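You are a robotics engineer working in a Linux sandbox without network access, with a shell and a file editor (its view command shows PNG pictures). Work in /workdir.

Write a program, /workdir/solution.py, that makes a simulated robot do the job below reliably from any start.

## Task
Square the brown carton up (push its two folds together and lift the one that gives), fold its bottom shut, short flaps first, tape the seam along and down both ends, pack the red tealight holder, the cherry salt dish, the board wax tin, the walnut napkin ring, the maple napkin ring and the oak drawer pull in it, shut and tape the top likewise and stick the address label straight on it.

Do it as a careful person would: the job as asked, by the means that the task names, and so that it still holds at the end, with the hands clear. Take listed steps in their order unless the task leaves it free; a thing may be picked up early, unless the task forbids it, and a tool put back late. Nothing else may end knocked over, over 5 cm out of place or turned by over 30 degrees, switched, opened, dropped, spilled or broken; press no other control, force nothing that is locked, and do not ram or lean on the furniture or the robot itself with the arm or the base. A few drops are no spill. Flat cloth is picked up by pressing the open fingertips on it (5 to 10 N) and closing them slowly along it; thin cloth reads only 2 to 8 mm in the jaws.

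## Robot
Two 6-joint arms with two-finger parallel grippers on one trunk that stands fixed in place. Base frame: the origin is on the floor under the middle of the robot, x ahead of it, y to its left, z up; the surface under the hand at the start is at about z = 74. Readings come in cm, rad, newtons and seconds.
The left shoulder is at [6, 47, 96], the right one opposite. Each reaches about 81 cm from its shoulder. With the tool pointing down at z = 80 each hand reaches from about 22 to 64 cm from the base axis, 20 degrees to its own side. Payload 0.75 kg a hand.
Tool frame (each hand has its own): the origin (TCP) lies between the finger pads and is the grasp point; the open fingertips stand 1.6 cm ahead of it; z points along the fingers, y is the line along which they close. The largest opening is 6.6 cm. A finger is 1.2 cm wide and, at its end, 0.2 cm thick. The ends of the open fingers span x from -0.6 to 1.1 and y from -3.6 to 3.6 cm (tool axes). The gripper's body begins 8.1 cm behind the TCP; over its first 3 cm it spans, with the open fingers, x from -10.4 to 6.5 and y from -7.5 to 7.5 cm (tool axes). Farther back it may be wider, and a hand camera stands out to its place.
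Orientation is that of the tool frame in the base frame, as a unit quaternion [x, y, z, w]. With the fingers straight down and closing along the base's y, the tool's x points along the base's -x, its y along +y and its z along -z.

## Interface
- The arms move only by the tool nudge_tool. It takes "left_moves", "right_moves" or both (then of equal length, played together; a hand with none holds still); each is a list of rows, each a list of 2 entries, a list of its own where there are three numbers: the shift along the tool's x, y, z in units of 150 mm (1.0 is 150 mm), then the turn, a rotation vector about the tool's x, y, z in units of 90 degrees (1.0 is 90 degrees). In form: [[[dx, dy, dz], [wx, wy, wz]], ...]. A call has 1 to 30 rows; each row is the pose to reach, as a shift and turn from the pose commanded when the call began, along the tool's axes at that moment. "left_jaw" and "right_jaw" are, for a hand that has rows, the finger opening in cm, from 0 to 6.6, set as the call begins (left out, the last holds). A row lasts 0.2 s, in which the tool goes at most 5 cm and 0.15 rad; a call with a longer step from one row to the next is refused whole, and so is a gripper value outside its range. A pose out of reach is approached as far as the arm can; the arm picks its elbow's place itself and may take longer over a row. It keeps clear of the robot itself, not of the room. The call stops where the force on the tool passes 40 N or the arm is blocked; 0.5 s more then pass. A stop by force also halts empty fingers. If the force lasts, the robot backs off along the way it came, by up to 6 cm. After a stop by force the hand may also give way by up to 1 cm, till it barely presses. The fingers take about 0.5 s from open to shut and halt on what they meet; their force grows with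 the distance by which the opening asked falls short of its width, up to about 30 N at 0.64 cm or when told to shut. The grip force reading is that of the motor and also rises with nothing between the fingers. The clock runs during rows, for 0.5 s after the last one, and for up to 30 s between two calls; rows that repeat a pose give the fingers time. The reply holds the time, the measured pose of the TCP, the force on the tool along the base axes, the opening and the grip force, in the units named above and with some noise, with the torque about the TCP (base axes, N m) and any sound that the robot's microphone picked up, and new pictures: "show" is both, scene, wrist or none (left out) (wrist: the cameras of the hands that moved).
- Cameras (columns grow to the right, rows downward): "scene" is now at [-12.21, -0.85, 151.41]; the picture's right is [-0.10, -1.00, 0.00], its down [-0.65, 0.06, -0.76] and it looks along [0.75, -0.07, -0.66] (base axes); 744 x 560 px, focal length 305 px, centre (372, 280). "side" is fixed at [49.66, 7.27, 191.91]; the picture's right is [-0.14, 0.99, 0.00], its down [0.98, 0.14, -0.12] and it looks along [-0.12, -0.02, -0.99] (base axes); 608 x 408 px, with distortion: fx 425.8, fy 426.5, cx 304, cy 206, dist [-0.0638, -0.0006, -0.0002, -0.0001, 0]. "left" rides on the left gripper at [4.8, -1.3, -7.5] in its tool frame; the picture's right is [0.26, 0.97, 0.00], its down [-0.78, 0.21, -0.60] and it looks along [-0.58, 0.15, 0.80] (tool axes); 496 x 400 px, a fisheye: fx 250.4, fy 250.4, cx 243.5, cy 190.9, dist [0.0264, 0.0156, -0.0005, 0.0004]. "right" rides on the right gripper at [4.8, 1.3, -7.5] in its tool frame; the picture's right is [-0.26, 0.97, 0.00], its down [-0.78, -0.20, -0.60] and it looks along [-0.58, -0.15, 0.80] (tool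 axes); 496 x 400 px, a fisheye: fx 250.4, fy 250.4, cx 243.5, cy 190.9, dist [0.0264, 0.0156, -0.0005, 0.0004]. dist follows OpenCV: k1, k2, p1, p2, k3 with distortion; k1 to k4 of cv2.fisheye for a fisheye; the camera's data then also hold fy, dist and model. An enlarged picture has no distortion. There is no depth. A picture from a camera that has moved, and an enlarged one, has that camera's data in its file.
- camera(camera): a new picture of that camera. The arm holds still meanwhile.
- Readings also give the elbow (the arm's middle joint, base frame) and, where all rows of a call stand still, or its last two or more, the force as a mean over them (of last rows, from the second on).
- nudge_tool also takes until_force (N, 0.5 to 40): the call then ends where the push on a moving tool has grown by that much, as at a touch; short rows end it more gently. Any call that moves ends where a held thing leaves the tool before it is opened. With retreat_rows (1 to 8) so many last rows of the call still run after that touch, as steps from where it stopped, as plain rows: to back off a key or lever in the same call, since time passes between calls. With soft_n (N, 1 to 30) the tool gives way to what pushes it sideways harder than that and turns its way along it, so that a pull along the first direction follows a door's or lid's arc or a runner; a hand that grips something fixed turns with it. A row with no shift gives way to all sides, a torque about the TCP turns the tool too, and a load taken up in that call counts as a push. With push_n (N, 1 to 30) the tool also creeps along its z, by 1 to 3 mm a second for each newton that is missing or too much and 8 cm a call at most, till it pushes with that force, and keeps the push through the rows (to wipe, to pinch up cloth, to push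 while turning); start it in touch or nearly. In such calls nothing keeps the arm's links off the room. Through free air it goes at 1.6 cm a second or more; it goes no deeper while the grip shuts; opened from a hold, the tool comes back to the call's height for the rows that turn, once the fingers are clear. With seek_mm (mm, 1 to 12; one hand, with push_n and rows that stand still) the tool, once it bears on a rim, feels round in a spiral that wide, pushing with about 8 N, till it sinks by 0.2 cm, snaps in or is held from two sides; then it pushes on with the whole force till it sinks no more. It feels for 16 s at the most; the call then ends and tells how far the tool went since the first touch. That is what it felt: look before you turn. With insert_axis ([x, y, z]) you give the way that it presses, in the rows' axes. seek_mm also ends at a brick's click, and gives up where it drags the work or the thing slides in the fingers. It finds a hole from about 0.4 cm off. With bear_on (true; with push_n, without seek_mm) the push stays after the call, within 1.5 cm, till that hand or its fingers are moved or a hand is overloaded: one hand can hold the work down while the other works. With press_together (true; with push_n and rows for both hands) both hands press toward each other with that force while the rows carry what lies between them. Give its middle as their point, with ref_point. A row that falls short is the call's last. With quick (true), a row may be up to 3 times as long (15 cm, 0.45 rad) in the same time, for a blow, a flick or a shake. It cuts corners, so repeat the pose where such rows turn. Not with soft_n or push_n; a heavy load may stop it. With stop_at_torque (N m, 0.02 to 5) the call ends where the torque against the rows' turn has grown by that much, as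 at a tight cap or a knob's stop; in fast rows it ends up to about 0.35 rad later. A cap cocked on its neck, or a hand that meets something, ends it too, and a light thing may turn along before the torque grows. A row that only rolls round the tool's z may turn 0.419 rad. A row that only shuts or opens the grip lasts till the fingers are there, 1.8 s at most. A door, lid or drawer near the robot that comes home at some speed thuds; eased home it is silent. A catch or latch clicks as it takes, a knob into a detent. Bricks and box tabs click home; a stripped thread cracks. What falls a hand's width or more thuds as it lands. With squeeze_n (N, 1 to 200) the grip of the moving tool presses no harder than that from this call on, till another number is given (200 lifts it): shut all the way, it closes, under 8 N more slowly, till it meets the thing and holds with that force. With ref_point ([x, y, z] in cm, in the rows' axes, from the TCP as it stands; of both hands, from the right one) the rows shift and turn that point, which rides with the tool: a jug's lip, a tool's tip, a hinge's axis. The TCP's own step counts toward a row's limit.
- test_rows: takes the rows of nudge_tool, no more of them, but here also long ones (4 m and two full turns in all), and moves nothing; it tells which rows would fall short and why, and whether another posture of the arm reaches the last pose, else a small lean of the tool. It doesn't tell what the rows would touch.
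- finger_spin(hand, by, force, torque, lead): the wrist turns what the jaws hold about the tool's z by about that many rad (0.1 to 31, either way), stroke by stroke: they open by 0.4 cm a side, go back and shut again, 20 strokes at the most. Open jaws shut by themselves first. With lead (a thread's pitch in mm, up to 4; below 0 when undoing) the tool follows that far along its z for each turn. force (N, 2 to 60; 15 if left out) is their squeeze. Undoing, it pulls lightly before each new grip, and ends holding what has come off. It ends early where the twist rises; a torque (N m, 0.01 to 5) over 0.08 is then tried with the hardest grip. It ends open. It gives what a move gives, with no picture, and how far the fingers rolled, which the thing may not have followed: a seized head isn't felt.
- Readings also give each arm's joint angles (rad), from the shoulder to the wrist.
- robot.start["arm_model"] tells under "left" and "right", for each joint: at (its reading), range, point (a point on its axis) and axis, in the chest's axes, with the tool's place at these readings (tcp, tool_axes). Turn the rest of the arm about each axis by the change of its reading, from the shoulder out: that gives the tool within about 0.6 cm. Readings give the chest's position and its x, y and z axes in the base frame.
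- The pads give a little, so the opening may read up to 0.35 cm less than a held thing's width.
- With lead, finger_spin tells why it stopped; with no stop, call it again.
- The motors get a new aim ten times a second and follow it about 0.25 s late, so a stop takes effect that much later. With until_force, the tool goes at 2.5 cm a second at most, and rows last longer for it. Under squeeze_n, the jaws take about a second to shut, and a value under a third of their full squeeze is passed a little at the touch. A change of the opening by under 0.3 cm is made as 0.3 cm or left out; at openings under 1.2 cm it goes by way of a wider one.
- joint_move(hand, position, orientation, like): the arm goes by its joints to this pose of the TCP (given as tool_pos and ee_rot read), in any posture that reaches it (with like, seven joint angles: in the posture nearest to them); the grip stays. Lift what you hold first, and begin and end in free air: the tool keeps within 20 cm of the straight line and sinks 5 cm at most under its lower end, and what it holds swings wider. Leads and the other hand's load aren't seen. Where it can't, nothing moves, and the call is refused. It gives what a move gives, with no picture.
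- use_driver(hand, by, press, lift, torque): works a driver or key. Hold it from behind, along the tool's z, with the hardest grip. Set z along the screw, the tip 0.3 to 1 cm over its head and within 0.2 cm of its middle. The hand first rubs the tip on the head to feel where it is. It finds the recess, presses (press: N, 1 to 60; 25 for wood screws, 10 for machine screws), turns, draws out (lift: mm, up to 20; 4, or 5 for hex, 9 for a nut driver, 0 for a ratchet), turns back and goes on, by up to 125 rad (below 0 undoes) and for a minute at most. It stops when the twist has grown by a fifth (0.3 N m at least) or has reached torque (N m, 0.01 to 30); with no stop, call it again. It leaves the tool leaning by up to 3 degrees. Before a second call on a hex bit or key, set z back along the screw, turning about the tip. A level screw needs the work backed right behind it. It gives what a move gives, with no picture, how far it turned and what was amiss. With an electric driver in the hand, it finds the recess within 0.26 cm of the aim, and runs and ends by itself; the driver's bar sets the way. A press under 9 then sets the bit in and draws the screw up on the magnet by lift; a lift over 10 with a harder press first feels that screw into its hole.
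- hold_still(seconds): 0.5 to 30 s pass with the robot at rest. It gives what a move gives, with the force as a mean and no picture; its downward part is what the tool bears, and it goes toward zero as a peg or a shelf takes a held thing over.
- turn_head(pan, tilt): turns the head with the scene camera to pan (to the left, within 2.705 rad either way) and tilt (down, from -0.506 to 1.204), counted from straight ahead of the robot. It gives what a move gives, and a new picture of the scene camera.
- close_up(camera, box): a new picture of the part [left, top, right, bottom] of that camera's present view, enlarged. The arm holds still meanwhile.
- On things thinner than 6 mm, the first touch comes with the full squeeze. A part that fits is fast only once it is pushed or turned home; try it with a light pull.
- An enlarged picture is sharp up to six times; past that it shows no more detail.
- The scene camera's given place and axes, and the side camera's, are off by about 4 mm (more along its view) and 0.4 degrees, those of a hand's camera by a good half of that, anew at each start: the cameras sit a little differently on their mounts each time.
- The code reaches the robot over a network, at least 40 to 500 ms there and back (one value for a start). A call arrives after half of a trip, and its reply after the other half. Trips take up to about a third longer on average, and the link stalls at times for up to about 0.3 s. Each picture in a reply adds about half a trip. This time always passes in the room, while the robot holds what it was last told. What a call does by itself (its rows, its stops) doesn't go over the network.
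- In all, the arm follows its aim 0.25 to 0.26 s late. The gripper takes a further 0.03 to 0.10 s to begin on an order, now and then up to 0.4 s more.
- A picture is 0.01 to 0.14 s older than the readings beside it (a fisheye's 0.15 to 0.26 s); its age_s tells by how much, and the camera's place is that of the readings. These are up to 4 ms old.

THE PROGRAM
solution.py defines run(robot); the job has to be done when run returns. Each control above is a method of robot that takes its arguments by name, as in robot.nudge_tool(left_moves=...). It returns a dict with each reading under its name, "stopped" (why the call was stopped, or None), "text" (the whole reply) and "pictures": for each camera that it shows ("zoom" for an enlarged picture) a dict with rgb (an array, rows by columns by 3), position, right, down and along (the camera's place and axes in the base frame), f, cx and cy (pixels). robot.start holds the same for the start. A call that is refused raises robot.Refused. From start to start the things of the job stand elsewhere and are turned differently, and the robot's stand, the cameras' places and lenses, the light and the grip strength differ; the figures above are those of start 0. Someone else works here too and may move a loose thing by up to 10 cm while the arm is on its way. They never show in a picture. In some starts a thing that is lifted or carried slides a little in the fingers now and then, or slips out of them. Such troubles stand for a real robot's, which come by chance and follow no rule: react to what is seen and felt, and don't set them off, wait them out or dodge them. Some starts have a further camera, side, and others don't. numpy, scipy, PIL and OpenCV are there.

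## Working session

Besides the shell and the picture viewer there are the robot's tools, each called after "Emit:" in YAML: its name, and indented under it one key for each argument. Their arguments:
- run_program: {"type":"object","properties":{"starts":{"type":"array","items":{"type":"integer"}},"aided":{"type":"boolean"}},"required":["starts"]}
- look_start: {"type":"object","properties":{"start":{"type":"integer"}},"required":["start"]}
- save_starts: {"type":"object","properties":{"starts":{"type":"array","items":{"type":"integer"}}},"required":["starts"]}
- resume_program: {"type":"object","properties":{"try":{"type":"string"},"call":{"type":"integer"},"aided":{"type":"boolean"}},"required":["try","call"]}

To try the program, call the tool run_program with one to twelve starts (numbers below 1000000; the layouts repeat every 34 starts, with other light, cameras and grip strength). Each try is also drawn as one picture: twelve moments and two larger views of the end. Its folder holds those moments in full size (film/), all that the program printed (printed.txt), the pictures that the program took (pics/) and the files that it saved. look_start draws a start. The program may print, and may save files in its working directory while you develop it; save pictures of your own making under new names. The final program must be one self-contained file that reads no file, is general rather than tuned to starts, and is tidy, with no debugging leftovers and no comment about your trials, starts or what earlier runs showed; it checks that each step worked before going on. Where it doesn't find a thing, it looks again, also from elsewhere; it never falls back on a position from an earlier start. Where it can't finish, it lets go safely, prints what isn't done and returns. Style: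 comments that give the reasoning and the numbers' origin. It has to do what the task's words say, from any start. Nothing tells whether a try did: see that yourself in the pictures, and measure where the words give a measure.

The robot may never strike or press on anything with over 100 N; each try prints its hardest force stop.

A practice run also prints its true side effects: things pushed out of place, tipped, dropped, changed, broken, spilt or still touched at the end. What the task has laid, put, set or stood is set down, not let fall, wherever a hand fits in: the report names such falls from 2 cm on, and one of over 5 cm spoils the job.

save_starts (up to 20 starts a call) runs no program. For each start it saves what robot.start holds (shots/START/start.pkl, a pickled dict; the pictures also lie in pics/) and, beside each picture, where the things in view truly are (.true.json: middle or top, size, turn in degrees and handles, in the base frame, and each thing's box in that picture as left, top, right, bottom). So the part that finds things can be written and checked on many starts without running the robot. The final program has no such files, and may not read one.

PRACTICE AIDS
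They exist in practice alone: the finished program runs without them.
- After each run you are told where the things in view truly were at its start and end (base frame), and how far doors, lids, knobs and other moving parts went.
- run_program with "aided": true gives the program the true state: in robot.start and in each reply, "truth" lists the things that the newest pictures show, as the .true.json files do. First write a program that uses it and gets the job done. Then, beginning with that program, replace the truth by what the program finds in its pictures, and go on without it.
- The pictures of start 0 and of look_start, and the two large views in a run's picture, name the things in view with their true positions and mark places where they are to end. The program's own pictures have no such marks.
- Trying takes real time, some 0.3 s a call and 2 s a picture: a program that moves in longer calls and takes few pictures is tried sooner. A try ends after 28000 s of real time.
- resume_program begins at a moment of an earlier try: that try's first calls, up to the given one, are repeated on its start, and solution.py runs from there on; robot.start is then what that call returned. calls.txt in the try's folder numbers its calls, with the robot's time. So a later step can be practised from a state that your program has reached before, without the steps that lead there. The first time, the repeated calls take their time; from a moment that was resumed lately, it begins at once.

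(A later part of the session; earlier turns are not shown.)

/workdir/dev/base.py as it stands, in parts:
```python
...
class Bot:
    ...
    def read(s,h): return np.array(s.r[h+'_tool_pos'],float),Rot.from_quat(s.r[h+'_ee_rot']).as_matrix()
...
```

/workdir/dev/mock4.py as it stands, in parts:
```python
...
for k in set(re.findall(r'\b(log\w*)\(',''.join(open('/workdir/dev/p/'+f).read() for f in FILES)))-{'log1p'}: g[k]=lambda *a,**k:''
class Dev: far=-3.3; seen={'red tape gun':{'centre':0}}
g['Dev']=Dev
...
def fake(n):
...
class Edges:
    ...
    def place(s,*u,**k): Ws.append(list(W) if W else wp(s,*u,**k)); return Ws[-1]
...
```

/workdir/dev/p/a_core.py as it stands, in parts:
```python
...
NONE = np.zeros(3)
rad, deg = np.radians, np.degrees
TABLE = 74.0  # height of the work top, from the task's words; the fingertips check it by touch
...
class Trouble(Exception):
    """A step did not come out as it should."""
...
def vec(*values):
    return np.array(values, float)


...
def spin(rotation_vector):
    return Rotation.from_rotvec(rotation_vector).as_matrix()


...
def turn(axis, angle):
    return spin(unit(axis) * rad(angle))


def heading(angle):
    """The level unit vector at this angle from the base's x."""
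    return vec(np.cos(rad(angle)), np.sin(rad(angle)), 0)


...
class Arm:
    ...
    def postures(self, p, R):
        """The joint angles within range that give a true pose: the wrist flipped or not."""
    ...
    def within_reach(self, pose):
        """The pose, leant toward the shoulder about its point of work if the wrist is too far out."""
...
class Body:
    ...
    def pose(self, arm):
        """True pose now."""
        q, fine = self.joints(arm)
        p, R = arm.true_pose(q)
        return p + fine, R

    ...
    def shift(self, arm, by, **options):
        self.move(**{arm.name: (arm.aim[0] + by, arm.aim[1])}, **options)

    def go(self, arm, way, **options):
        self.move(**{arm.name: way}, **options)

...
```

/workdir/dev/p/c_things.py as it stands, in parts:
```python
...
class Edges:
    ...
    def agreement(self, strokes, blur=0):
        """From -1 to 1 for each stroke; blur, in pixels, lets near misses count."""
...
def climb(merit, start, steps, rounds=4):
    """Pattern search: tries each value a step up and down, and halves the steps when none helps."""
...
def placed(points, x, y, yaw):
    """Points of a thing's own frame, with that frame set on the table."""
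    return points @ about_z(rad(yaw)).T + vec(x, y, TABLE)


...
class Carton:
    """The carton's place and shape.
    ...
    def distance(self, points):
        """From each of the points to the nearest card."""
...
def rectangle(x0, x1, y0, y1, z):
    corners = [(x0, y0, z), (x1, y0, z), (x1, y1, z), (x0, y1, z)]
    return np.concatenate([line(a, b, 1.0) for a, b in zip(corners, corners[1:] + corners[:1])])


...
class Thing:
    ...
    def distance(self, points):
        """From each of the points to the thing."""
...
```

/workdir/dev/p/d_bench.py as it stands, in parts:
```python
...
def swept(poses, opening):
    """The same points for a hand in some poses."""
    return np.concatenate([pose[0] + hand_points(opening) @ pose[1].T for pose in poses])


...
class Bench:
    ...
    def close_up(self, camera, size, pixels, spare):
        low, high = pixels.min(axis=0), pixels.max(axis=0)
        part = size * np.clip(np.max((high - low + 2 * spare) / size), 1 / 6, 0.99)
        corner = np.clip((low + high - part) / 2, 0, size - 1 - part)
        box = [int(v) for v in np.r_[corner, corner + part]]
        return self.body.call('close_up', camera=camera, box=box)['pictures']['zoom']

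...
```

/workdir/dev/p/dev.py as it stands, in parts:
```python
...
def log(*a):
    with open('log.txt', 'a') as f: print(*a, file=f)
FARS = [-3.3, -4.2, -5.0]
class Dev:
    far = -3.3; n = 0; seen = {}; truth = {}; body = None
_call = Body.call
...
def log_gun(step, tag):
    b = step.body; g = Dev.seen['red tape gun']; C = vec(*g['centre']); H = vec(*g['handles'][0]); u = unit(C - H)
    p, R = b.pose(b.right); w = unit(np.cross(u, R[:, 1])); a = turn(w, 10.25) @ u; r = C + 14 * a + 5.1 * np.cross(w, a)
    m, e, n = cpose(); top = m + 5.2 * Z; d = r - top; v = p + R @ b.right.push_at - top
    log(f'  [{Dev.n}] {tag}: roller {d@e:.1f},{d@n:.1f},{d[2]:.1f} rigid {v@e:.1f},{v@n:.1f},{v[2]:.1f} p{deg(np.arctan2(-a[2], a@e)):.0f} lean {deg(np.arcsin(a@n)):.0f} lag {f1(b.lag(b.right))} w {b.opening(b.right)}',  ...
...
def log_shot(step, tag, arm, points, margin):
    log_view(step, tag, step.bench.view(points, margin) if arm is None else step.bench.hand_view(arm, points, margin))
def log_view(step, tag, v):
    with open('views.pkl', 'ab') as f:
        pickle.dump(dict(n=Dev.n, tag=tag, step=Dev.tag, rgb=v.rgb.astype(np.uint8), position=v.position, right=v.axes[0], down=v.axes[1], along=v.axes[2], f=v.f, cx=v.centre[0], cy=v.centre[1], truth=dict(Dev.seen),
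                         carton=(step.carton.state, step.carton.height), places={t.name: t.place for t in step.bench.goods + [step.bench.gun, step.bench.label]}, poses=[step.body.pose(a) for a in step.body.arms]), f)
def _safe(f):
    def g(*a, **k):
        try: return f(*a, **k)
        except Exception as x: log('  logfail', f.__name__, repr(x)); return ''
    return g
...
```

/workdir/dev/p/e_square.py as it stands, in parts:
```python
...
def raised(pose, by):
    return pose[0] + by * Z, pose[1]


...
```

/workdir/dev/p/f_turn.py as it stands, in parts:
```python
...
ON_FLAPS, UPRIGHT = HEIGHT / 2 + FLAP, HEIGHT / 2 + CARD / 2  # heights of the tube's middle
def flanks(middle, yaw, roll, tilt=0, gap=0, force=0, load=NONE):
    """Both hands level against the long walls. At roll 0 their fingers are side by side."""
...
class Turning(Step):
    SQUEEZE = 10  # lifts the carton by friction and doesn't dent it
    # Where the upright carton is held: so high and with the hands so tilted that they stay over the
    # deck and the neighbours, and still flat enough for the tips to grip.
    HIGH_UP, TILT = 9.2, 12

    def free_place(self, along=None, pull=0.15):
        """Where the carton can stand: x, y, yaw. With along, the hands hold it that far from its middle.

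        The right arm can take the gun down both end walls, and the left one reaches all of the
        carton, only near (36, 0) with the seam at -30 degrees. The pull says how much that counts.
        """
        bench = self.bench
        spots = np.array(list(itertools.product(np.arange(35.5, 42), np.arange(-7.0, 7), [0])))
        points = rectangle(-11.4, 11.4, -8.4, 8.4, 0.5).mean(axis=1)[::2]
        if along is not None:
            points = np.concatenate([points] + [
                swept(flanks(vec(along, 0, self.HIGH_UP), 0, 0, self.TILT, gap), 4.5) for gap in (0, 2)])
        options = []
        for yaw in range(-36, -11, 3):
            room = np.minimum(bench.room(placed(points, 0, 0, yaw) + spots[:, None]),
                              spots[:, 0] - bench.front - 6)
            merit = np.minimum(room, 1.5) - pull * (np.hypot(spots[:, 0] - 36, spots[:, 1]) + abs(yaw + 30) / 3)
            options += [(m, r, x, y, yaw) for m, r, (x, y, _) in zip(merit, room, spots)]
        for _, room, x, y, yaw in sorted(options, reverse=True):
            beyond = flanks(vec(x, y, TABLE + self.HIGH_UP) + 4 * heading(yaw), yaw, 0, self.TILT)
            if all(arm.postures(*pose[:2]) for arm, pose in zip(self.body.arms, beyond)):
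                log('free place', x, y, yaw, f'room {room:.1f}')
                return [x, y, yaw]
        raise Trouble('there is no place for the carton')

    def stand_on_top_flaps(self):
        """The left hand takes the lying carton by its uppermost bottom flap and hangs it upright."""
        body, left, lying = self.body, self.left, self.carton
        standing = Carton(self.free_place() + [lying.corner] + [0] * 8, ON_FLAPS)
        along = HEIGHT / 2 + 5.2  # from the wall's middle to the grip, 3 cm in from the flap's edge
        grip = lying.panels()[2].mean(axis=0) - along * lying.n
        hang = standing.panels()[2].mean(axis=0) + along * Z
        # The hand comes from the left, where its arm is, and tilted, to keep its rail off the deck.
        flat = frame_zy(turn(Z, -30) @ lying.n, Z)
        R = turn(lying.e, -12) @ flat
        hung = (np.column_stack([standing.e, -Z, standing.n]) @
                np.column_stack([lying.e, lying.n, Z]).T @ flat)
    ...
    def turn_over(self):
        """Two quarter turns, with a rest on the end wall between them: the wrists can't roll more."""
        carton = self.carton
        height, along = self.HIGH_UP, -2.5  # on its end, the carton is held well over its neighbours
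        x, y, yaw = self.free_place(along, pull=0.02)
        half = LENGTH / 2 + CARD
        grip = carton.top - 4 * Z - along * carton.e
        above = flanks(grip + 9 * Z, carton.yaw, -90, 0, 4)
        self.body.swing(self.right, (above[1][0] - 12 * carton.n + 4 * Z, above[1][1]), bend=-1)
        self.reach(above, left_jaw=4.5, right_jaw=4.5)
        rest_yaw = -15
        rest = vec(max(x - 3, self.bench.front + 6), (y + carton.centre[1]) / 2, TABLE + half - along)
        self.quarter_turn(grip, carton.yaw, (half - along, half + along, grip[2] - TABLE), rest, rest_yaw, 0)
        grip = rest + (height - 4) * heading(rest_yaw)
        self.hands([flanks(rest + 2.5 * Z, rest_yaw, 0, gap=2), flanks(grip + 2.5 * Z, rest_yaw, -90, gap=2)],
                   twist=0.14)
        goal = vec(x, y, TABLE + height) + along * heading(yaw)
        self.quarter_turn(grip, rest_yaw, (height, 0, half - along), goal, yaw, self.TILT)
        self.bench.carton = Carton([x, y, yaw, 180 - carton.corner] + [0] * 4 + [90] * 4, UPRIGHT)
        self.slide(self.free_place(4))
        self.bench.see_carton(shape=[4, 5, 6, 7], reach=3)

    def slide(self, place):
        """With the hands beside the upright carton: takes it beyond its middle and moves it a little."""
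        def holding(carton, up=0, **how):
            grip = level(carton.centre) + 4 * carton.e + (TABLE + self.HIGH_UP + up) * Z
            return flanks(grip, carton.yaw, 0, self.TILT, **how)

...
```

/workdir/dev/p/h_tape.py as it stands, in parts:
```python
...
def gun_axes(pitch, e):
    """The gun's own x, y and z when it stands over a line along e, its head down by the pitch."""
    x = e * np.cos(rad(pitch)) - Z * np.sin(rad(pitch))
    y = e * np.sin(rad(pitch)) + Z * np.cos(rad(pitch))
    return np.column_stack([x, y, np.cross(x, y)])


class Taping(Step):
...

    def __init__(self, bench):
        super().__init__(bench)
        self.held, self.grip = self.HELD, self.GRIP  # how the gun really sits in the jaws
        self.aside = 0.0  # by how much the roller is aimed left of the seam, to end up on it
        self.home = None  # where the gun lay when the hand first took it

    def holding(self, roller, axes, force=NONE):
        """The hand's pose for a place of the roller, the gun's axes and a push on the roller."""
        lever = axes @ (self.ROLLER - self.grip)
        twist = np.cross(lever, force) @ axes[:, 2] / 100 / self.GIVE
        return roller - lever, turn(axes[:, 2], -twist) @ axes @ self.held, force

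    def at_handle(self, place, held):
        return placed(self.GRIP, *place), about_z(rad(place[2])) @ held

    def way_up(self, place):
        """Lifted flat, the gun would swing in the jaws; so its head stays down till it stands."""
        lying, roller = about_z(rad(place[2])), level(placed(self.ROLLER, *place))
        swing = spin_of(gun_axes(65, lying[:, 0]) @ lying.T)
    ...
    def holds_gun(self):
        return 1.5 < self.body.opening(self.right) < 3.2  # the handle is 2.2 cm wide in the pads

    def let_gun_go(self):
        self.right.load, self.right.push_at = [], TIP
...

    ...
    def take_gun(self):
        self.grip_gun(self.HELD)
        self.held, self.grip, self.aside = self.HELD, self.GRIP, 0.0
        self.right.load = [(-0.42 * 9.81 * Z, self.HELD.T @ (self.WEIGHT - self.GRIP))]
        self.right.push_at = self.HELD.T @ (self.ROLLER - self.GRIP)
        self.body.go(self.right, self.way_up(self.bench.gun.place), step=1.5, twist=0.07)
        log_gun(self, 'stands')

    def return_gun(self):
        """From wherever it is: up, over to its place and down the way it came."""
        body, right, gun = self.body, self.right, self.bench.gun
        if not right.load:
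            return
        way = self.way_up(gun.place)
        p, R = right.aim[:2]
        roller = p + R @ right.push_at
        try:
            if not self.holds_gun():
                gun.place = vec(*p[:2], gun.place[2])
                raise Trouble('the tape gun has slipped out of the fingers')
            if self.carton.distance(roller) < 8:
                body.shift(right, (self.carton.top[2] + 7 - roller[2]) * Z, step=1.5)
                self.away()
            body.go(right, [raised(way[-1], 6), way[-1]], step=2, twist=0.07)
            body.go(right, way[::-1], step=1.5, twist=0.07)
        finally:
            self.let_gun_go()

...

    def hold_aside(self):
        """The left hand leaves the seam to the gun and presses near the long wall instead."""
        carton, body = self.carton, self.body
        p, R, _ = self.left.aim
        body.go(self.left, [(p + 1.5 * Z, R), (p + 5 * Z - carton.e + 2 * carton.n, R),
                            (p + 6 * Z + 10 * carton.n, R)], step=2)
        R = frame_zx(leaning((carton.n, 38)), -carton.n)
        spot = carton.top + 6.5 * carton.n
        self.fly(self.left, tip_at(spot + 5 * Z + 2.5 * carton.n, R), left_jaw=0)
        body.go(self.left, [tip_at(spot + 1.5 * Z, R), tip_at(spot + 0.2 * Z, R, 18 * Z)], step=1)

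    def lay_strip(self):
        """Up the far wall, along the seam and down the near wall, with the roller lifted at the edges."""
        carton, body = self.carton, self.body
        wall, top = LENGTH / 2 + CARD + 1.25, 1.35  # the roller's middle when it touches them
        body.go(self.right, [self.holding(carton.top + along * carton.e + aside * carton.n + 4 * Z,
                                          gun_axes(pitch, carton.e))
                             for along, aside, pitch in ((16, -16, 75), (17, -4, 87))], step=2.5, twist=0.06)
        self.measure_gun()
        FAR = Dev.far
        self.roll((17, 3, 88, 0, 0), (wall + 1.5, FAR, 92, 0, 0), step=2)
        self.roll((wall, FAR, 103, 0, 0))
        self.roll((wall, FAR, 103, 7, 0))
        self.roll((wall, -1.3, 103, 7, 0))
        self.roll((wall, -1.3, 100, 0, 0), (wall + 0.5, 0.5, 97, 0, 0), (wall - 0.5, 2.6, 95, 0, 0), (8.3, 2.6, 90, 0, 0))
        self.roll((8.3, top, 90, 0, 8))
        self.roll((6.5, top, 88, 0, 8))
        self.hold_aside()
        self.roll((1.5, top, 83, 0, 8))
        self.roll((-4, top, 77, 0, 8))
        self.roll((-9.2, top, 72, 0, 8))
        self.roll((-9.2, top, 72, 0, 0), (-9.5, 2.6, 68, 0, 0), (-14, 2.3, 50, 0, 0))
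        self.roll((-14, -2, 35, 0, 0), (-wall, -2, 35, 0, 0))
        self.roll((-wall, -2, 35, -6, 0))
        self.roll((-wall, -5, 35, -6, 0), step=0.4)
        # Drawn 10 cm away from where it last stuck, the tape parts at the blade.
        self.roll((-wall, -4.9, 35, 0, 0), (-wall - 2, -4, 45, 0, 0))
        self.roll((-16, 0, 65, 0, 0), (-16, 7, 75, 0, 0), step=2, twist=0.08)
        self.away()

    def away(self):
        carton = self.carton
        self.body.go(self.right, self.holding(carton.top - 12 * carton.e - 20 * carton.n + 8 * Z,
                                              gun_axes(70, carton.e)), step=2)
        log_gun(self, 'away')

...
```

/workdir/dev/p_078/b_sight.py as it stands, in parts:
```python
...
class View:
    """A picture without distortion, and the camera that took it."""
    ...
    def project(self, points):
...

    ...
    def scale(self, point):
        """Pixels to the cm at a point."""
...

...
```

```bash
cd /workdir/dev/p; python3 - <<'E'
s=open('f_turn.py').read()
old=s[s.index("    def free_place("):s.index("    def stand_on_top_flaps")]
new='''    def free_place(self, best_y, along=None, tilt=0, pull=0.15, drift=0):
        """Where the carton can stand: x, y, yaw. With along, the hands hold it that far from its middle.

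        With the gun at an end wall, the right shoulder is close to stalling. It bears least, and
        the same at both ends, near x = 36 with the seam at about -30 degrees. The pull says how
        much that counts, and the drift by how much the carton will turn before it is taped.
        """
        bench = self.bench
        spots = np.array(list(itertools.product(np.arange(35.5, 42), np.arange(-7.0, 7), [0])))
        points = rectangle(-11.4, 11.4, -8.4, 8.4, 0.5).mean(axis=1)[::2]
        if along is not None:
            points = np.concatenate([points] + [
                swept(flanks(vec(along, 0, self.HIGH_UP), 0, 0, tilt, gap), 4.5) for gap in (0, 2)])
        best_yaw = -30 - 0.5 * (spots[:, 0] - 36) + 0.6 * spots[:, 1] - drift
        options = []
        for yaw in range(-38, -11, 2):
            room = np.minimum(bench.room(placed(points, 0, 0, yaw) + spots[:, None]),
                              spots[:, 0] - bench.front - 6)
            off = np.hypot(spots[:, 0] - 36, spots[:, 1] - best_y) + np.abs(yaw - best_yaw) / 2
            options += [(m, r, x, y, yaw) for m, r, (x, y, _) in zip(np.minimum(room, 1.5) - pull * off, room, spots)]
        for _, room, x, y, yaw in sorted(options, reverse=True):
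            beyond = flanks(vec(x, y, TABLE + self.HIGH_UP) + (along or 0) * heading(yaw), yaw, 0, tilt)
            if along is None or all(arm.postures(*pose[:2]) for arm, pose in zip(self.body.arms, beyond)):
                log('free place', x, y, yaw, f'room {room:.1f}')
                return [x, y, yaw]
        raise Trouble('there is no place for the carton')

'''
s=s.replace(old,new)
s=s.replace("""        standing = Carton(self.free_place() + [lying.corner]""","""        # Folding its flaps will turn the light carton to the left by a few degrees.
        standing = Carton(self.free_place(-4, drift=3) + [lying.corner]""")
s=s.replace("self.free_place(along, pull=0.02)","self.free_place(0, along, self.TILT, pull=0.02)")
s=s.replace("self.slide(self.free_place(4))","self.slide(self.free_place(0, 4, self.SLIDING_TILT))  # farther right, the left hand couldn't pack it")
s=s.replace("return flanks(grip, carton.yaw, 0, self.TILT, **how)","return flanks(grip, carton.yaw, 0, self.SLIDING_TILT, **how)")
s=s.replace("""    # deck and the neighbours, and still flat enough for the tips to grip.
    HIGH_UP, TILT = 9.2, 12
""","""    # deck and the neighbours, and still flat enough for the tips to grip. Sliding takes less grip.
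    HIGH_UP, TILT, SLIDING_TILT = 9.2, 12, 26
""")
open('f_turn.py','w').write(s)

s=open('h_tape.py').read()
old=s[s.index("    def __init__(self, bench):"):s.index("    def at_handle")]
new='''    def __init__(self, bench):
        super().__init__(bench)
        self.held = self.HELD  # the tool's axes in the frame of an upright gun
        self.aside = 0.0  # by how much the roller is aimed left of the seam, to end up on it
        self.home = None  # where the gun lay when the hand first took it

    def holding(self, roller, axes, force=NONE):
        """The hand's pose for a place of the roller, the gun's axes and a push on the roller.

        Pushed, the gun turns between the pads about the fingers' length, so the hand turns back
        by as much; else the roller would bear on one end only.
        """
        R = axes @ self.held
        lever = R @ self.right.push_at
        twist = np.cross(lever, force) @ axes[:, 2] / 100 / self.GIVE
        return roller - lever, turn(R[:, 2], -twist / (R[:, 2] @ axes[:, 2])) @ R, force

'''
s=s.replace(old,new)
s=s.replace("self.held, self.grip, self.aside = self.HELD, self.GRIP, 0.0","self.held, self.aside = self.HELD, 0.0")
old=s[s.index("    def return_gun"):s.index("    def hold_aside")]
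new='''    def lay_gun_down(self):
        """From wherever it is: off the carton, over to its place and down the way it came."""
        body, right, gun = self.body, self.right, self.bench.gun
        way = self.way_up(gun.place)
        p, R = right.aim[:2]
        roller = p + R @ right.push_at
        if self.carton.distance(roller) < 8:  # toward the shoulder too, in case that has stalled
            body.shift(right, (self.carton.top[2] + 7 - roller[2]) * Z - 8 * self.carton.n, step=1.5)
            self.away()
        if roller[2] > TABLE + 6:
            body.go(right, raised(way[-1], 6), step=2, twist=0.07)
        else:
            way = way[:1 + np.argmin([np.linalg.norm(pose[0] - p) for pose in way])]
        body.go(right, way[::-1], step=1.5, twist=0.07)

    def return_gun(self):
        right = self.right
        if not right.load:
            return
        for _ in range(3):
            if not self.holds_gun():
                self.bench.gun.place[:2] = right.aim[0][:2]
                self.let_gun_go()
                raise Trouble('the tape gun has slipped out of the fingers')
            with suppress(Halted):
                self.lay_gun_down()
                break
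        else:
            with suppress(Halted):  # it is never let go in the air
                self.body.shift(right, (TABLE - right.aim[0][2]) * Z, step=1, until_force=12)
        self.let_gun_go()

    def measure_gun(self):
        """The gun's weight tilts it in the jaws, by up to 12 degrees or 4 cm at the roller."""
        p, R = self.body.pose(self.right)
        axes = R @ self.HELD.T

        def strokes(slip):  # a rotation vector in degrees, and a shift along the handle
            return p + slip[3] * axes[:, 0] + (self.MARKS - self.GRIP) @ (axes @ spin(rad(slip[:3]))).T

        def merit(slip, blur=4):  # flat pads leave it little room to turn about its other axes
            return edges.agreement(strokes(slip), blur).mean() - (0.005, 0, 0.01, 0.02) @ slip ** 2

        edges = self.bench.edges(strokes(np.zeros(4)), 5)
        slip = max((vec(0, tilt, twist, 0) for tilt in range(-8, 17) for twist in (-2, 0, 2)), key=merit)
        for blur, share in ((4, 1), (1, 0.3)):
            slip, fit = climb(lambda trial: merit(trial, blur), slip, share * vec(1, 1, 1, 0.3), 3)
        log('  gun in hand', slip.round(1), f'{fit:.2f}')
        if fit < 0.3:
            raise Trouble("the tape gun doesn't sit right in the fingers")
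        tilt = rad(slip[1]) * Y
        self.right.push_at = self.HELD.T @ (spin(tilt) @ (self.ROLLER - self.GRIP) + slip[3] * X)
        # Set quite upright, it would swing back by two thirds of the tilt at the first push.
        self.held = spin(tilt / 3).T @ self.HELD

    def roll(self, *spots, step=0.7, twist=0.05):
        """Takes the roller through spots: along the seam, up from the top, pitch, push along, push up.

        Tape sticks to the seam only within about 1.5 cm of it, so each call corrects the next.
        """
        carton = self.carton
        self.body.heard = []
        # A push on an end wall shifts the roller to the right, by about 0.12 cm for each N.
        self.body.go(self.right, [
            self.holding(carton.top + along * carton.e + up * Z + (self.aside + 0.12 * abs(push)) * carton.n,
                         gun_axes(pitch, carton.e), push * carton.e + push_up * Z)
            for along, up, pitch, push, push_up in spots], step=step, twist=twist)
        off = (self.body.pose(self.right)[0] - self.right.aim[0]) @ carton.n + self.aside
        p, R = self.body.pose(self.right)
        off += (R - self.right.aim[1]) @ self.right.push_at @ carton.n
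        self.aside = np.clip(self.aside - 0.6 * off, -1.2, 1.2)
        log_gun(self, str(spots[-1]))
        if spots[-1][:2] in Dev.shots: log_side(self, str(spots[-1]))

'''
s=s.replace(old,new)
old=s[s.index("        FAR = Dev.far"):s.index("    def away")]
new='''        self.roll((17, 3, 88, 0, 0), (wall + 1.5, -5, 94, 0, 0), step=2)
        self.roll((wall, -5, 105, 0, 0))
        self.roll((wall, -5, 105, 5.5, 0))
        self.roll((wall, -3, 105, 5.5, 0))
        self.roll((wall, -0.8, 105, 5.5, 0))
        self.roll((wall, -0.8, 102, 0, 0), (wall + 0.5, 0.8, 98, 0, 0), (wall - 0.5, 2.6, 95, 0, 0), (8.3, 2.6, 90, 0, 0))
        self.roll((8.3, top, 90, 0, 8))
        self.roll((6.5, top, 88, 0, 8))
        self.hold_aside()
        self.roll((1.5, top, 83, 0, 8))
        self.roll((-4, top, 77, 0, 8))
        self.roll((-9.4, top, 72, 0, 8))
        self.roll((-9.4, top, 72, 0, 0), (-9.7, 2.6, 70, 0, 0), (-14, 2.3, 58, 0, 0))
        self.roll((-14, -1.8, 48, 0, 0), (-wall, -1.8, 48, 0, 0))
        self.roll((-wall, -1.8, 48, -5.5, 0))
        self.roll((-wall, -5.5, 48, -5.5, 0), step=0.4)
        # Drawn 10 cm away from where it last stuck, the tape parts at the blade.
        self.roll((-wall, -5.4, 48, 0, 0), (-wall - 2, -4, 55, 0, 0))
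        self.roll((-16, 0, 65, 0, 0), (-16, 7, 75, 0, 0), step=2, twist=0.08)
        self.away()

'''
s=s.replace(old,new)
open('h_tape.py','w').write(s)

s=open('dev.py').read()
s=s.replace("    far = -3.3; n = 0;","    shots = [(12.6, -0.8), (-4, 1.35), (-12.6, -5.5), (-12.6, -1.8)]; n = 0;")
s=s.replace("FARS = [-3.3, -4.2, -5.0]\n","")
import re
s=re.sub(r" +Dev.far = .*\n","",s)
s=s.replace("def _safe(f):","""def log_side(step, tag):
    b = step.body; p, R = b.pose(b.right); pt = p + R @ b.right.push_at
    if 'side' in b.start['pictures']:
        w = View(b.start['pictures']['side']); log_view(step, 'side ' + tag, View(step.bench.close_up('side', w.size, w.project(pt[None]), 10 * w.scale(pt))))
    log_shot(step, 'scene ' + tag, None, pt + 3 * Z, 10)
def _safe(f):""")
open('dev.py','w').write(s)
s=open('../mock4.py').read()
s=s.replace("class Dev: far=-3.3;","class Dev: shots=[];")
open('../mock4.py','w').write(s)
E
cd ..; OMP_NUM_THREADS=1 python3 mock4.py 2>&1 | cut -c1-330
```

```text
0 [36, -4, -36, 38, 1, -22] gun[[0, 0, 0]] lab[0, 0]  !over.quarter_turn: the left hand can't reach [46  4 88.]
1 [36, -4, -36, 38, 1, -22] gun[[0, 0, 0]] lab[0, 0]  !over.quarter_turn: the left hand can't reach [46  4 88.]
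2 [36, -4, -36, 38, 1, -22] gun[[0, 0, 0]] lab[0, 0]  !over.quarter_turn: the left hand can't reach [46  4 88.]
3 [36, -4, -36, 38, 1, -22] gun[[6, 0, -8]] lab[0, -8] square room=0.4 !over.quarter_turn: the left hand can't reach [46  4 88.]
4 [36, -4, -36, 38, 1, -22] gun[[0, 0, 0]] lab[0, 0] tape1.lay_gun_ wall=-1.2 !over.quarter_turn: the left hand can't reach [46  4 88.]
5 [36, -4, -36, 38, 1, -22] gun[[0, 0, 0]] lab[0, 0]  !over.quarter_turn: the left hand can't reach [46  4 88.]
6 [36, -4, -36, 38, 1, -22] gun[[0, 0, 0]] lab[0, 0]  !over.quarter_turn: the left hand can't reach [46  4 88.]
7 [36, -4, -36, 38, 1, -22] gun[[0, 0, 0]] lab[0, 0]  !over.quarter_turn: the left hand can't reach [46  4 88.]
8 [36, -4, -36, 38, 1, -22] gun[[0, 0, 0]] lab[0, 0] tape1.lay_gun_ wall=1.5 !over.quarter_turn: the left hand can't reach [46  4 88.]
9 [36, -4, -36, 38, 1, -22] gun[[0, 0, 0]] lab[0, 0]  !over.quarter_turn: the left hand can't reach [46  4 88.]
10 [36, -4, -36, 38, 1, -22] gun[[0, 0, 0]] lab[0, 0]  !over.quarter_turn: the left hand can't reach [46  4 88.]
11 [36, -4, -36, 38, 1, -22] gun[[0, 0, 0]] lab[0, 0]  !over.quarter_turn: the left hand can't reach [46  4 88.]
12 [36, -4, -36, 38, 1, -22] gun[[0, 2, -16]] lab[2, -16]  !over.quarter_turn: the left hand can't reach [46  4 88.]
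13 [36, -4, -36, 38, 1, -22] gun[[3, 4, 0]] lab[4, 0]  !over.quarter_turn: the left hand can't reach [46  4 88.]
14 [36, -2, -34, 38, 1, -22, 36, 0, -30] gun[[2, 0, 0]] lab[-15.0, 30.0, 1.0] tape1.lay_gun_ wall=0.1; over.quarter_t room=0.4; tape2.lay_gun_ wall=1.0
15 [36, -4, -36, 40, -3, -26] gun[[0, 0, -24]] lab[0, -24]  !over.quarter_turn: the left hand can't reach [46  4 88.]
16 [36, -4, -36, 38, 1, -22] gun[[6, 2, 0]] lab[2, 0] square room=-0.1; square.open_up room=0.6 !over.quarter_turn: the left hand can't reach [46  4 88.]
17 [36, -4, -34, 38, 2, -22, 36, 0, -30] gun[[0, 0, 0]] lab[-15.0, 30.0, 1.0] tape1.lay_gun_ wall=0.3
18 [36, -4, -36, 38, 0, -22] gun[[2, 0, -8]] lab[0, -8]  !over.quarter_turn: the left hand can't reach [46  4 88.]
19 [36, -4, -36, 38, 1, -22] gun[[4, 2, -8]] lab[2, -8]  !over.quarter_turn: the left hand can't reach [46  4 88.]
20 [36, -4, -36, 38, 0, -22] gun[[1, 0, -16]] lab[0, -16] square room=0.4 !over.quarter_turn: the left hand can't reach [46  4 88.]
21 [36, -4, -36, 36, 0, -16] gun[[1, 0, -16]] lab[0, -16] square room=0.5 !over.quarter_turn: the left hand can't reach [46  4 88.]
22 [40, -5, -38, 40, 1, -24] gun[[-2, 0, 0]] lab[0, 0] over.turn_over lim=0.5 !over.quarter_turn: the left hand can't reach [50  4 96.]
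23 [36, -4, -36, 38, 1, -22] gun[[0, 0, -16]] lab[0, -16]  !over.quarter_turn: the left hand can't reach [46  4 88.]
24 [36, -2, -34, 38, 1, -22, 36, 0, -30] gun[[7, 0, 0]] lab[-35.0, 30.0, 1.0] over.quarter_t room=0.4; over.slide room=0.6; label.take deck=0.7
25 [36, -4, -36, 38, 1, -22] gun[[2, 4, 0]] lab[4, 0]  !over.quarter_turn: the left hand can't reach [46  4 88.]
26 [36, -4, -36, 38, 1, -22] gun[[0, 0, 0]] lab[0, 0]  !over.quarter_turn: the left hand can't reach [46  4 88.]
27 [36, -4, -36, 38, 1, -22] gun[[0, 0, 0]] lab[0, 0] tape1.lay_gun_ wall=-1.2 !over.quarter_turn: the left hand can't reach [46  4 88.]
28 [36, -4, -36, 38, 1, -22] gun[[-1, 0, -24]] lab[0, -24]  !over.quarter_turn: the left hand can't reach [46  4 88.]
29 [36, -4, -36, 36, -1, -16] gun[[1, 0, -8]] lab[0, -8]  !over.quarter_turn: the left hand can't reach [46  4 88.]
30 [36, -4, -36, 38, 1, -22] gun[[-3, 0, 0]] lab[0, 0]  !over.quarter_turn: the left hand can't reach [46  4 88.]
31 [36, -4, -36, 38, 1, -22] gun[[4, 0, -8]] lab[0, -8] square room=0.6 !over.quarter_turn: the left hand can't reach [46  4 88.]
32 [36, -3, -34, 38, 1, -22, 36, 0, -30] gun[[4, 0, 0]] lab[-15.0, 30.0, 1.0] tape1.lay_gun_ wall=1.1; over.quarter_t room=0.4
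33 [36, -4, -36, 38, 1, -22] gun[[0, 0, 0]] lab[0, 0]  !over.quarter_turn: the left hand can't reach [46  4 88.]
```

```bash
cd /workdir/dev; cat > /tmp/t22.py <<'E'
import sys; sys.path.insert(0,'/workdir/dev')
from mock4 import *
B=fake(0); L,R=B.body.arms
def Q(a,pose,bend):
    lo,hi=a.LOW,a.HIGH; a.LOW,a.HIGH=lo*0-4,hi*0+4
    q=[q for q in a.postures(*a.within_reach(pose)[:2]) if q[4]*bend>0]; a.LOW,a.HIGH=lo,hi
    return deg(q[0]).round().astype(int) if q else None
for place in [(36,0,-30),(36,-2,-33),(36,-4,-30),(36,-4,-36),(39.5,0,-30),(39.5,-2,-36)]:
    c=Carton(list(place)+[90]*9,ON_FLAPS); grip=c.top-4*Z+2.5*c.e
    for nm,P in (('above',flanks(grip+9*Z,c.yaw,-90,0,4)),('gap2',flanks(grip,c.yaw,-90,0,2)),('r-60',flanks(grip,c.yaw,-60,0,0))):
        print(place,nm,Q(L,P[0],1),Q(R,P[1],-1))
E
python3 /tmp/t22.py
```

```text
(36, 0, -30) above [ 21  48  71  86  98 -29] [ 47   8 148 -14 -67  96]
(36, 0, -30) gap2 [ 23  58  70  86  95 -38] [ 48  32 142 -12 -84  91]
(36, 0, -30) r-60 [ 25  58  70  87  94 -68] [ 49  33 138 -11 -81  62]
(36, -2, -33) above [ 23  53  60  86  99 -24] [ 48   6 152 -10 -68  94]
(36, -2, -33) gap2 [ 25  63  59  86  96 -32] [ 49  32 145  -8 -87  90]
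(36, -2, -33) r-60 [ 28  62  60  87  95 -63] [ 50  32 142  -7 -84  61]
(36, -4, -30) above [ 25  51  64  88  95 -25] [ 39   5 154 -22 -70  98]
(36, -4, -30) gap2 [ 27  61  63  88  92 -34] [ 41  32 147 -19 -89  90]
(36, -4, -30) r-60 [ 29  61  63  90  91 -64] [ 43  32 143 -17 -86  61]
(36, -4, -36) above [ 26  60  47  87 100 -17] [ 49   4 156  -5 -70  92]
(36, -4, -36) gap2 [ 28  69  46  86  98 -25] [ 50  32 149  -4 -91  90]
(36, -4, -36) r-60 [ 30  68  47  87  96 -56] [ 50  32 145  -4 -87  60]
(39.5, 0, -30) above [ 20  55  57  86 100 -22] [ 41  11 143 -21 -65  99]
(39.5, 0, -30) gap2 [ 22  65  56  86  97 -30] [ 43  33 137 -18 -80  93]
(39.5, 0, -30) r-60 [ 24  64  57  87  95 -61] [ 44  34 133 -17 -77  64]
(39.5, -2, -36) above [ 23  69  27  88 103  -7] [ 46   8 148  -9 -66  94]
(39.5, -2, -36) gap2 [ 24  78  27  87 101 -16] [ 47  32 142  -7 -84  91]
(39.5, -2, -36) r-60 [ 26  77  31  87  99 -47] [ 47  33 138  -7 -80  61]
```

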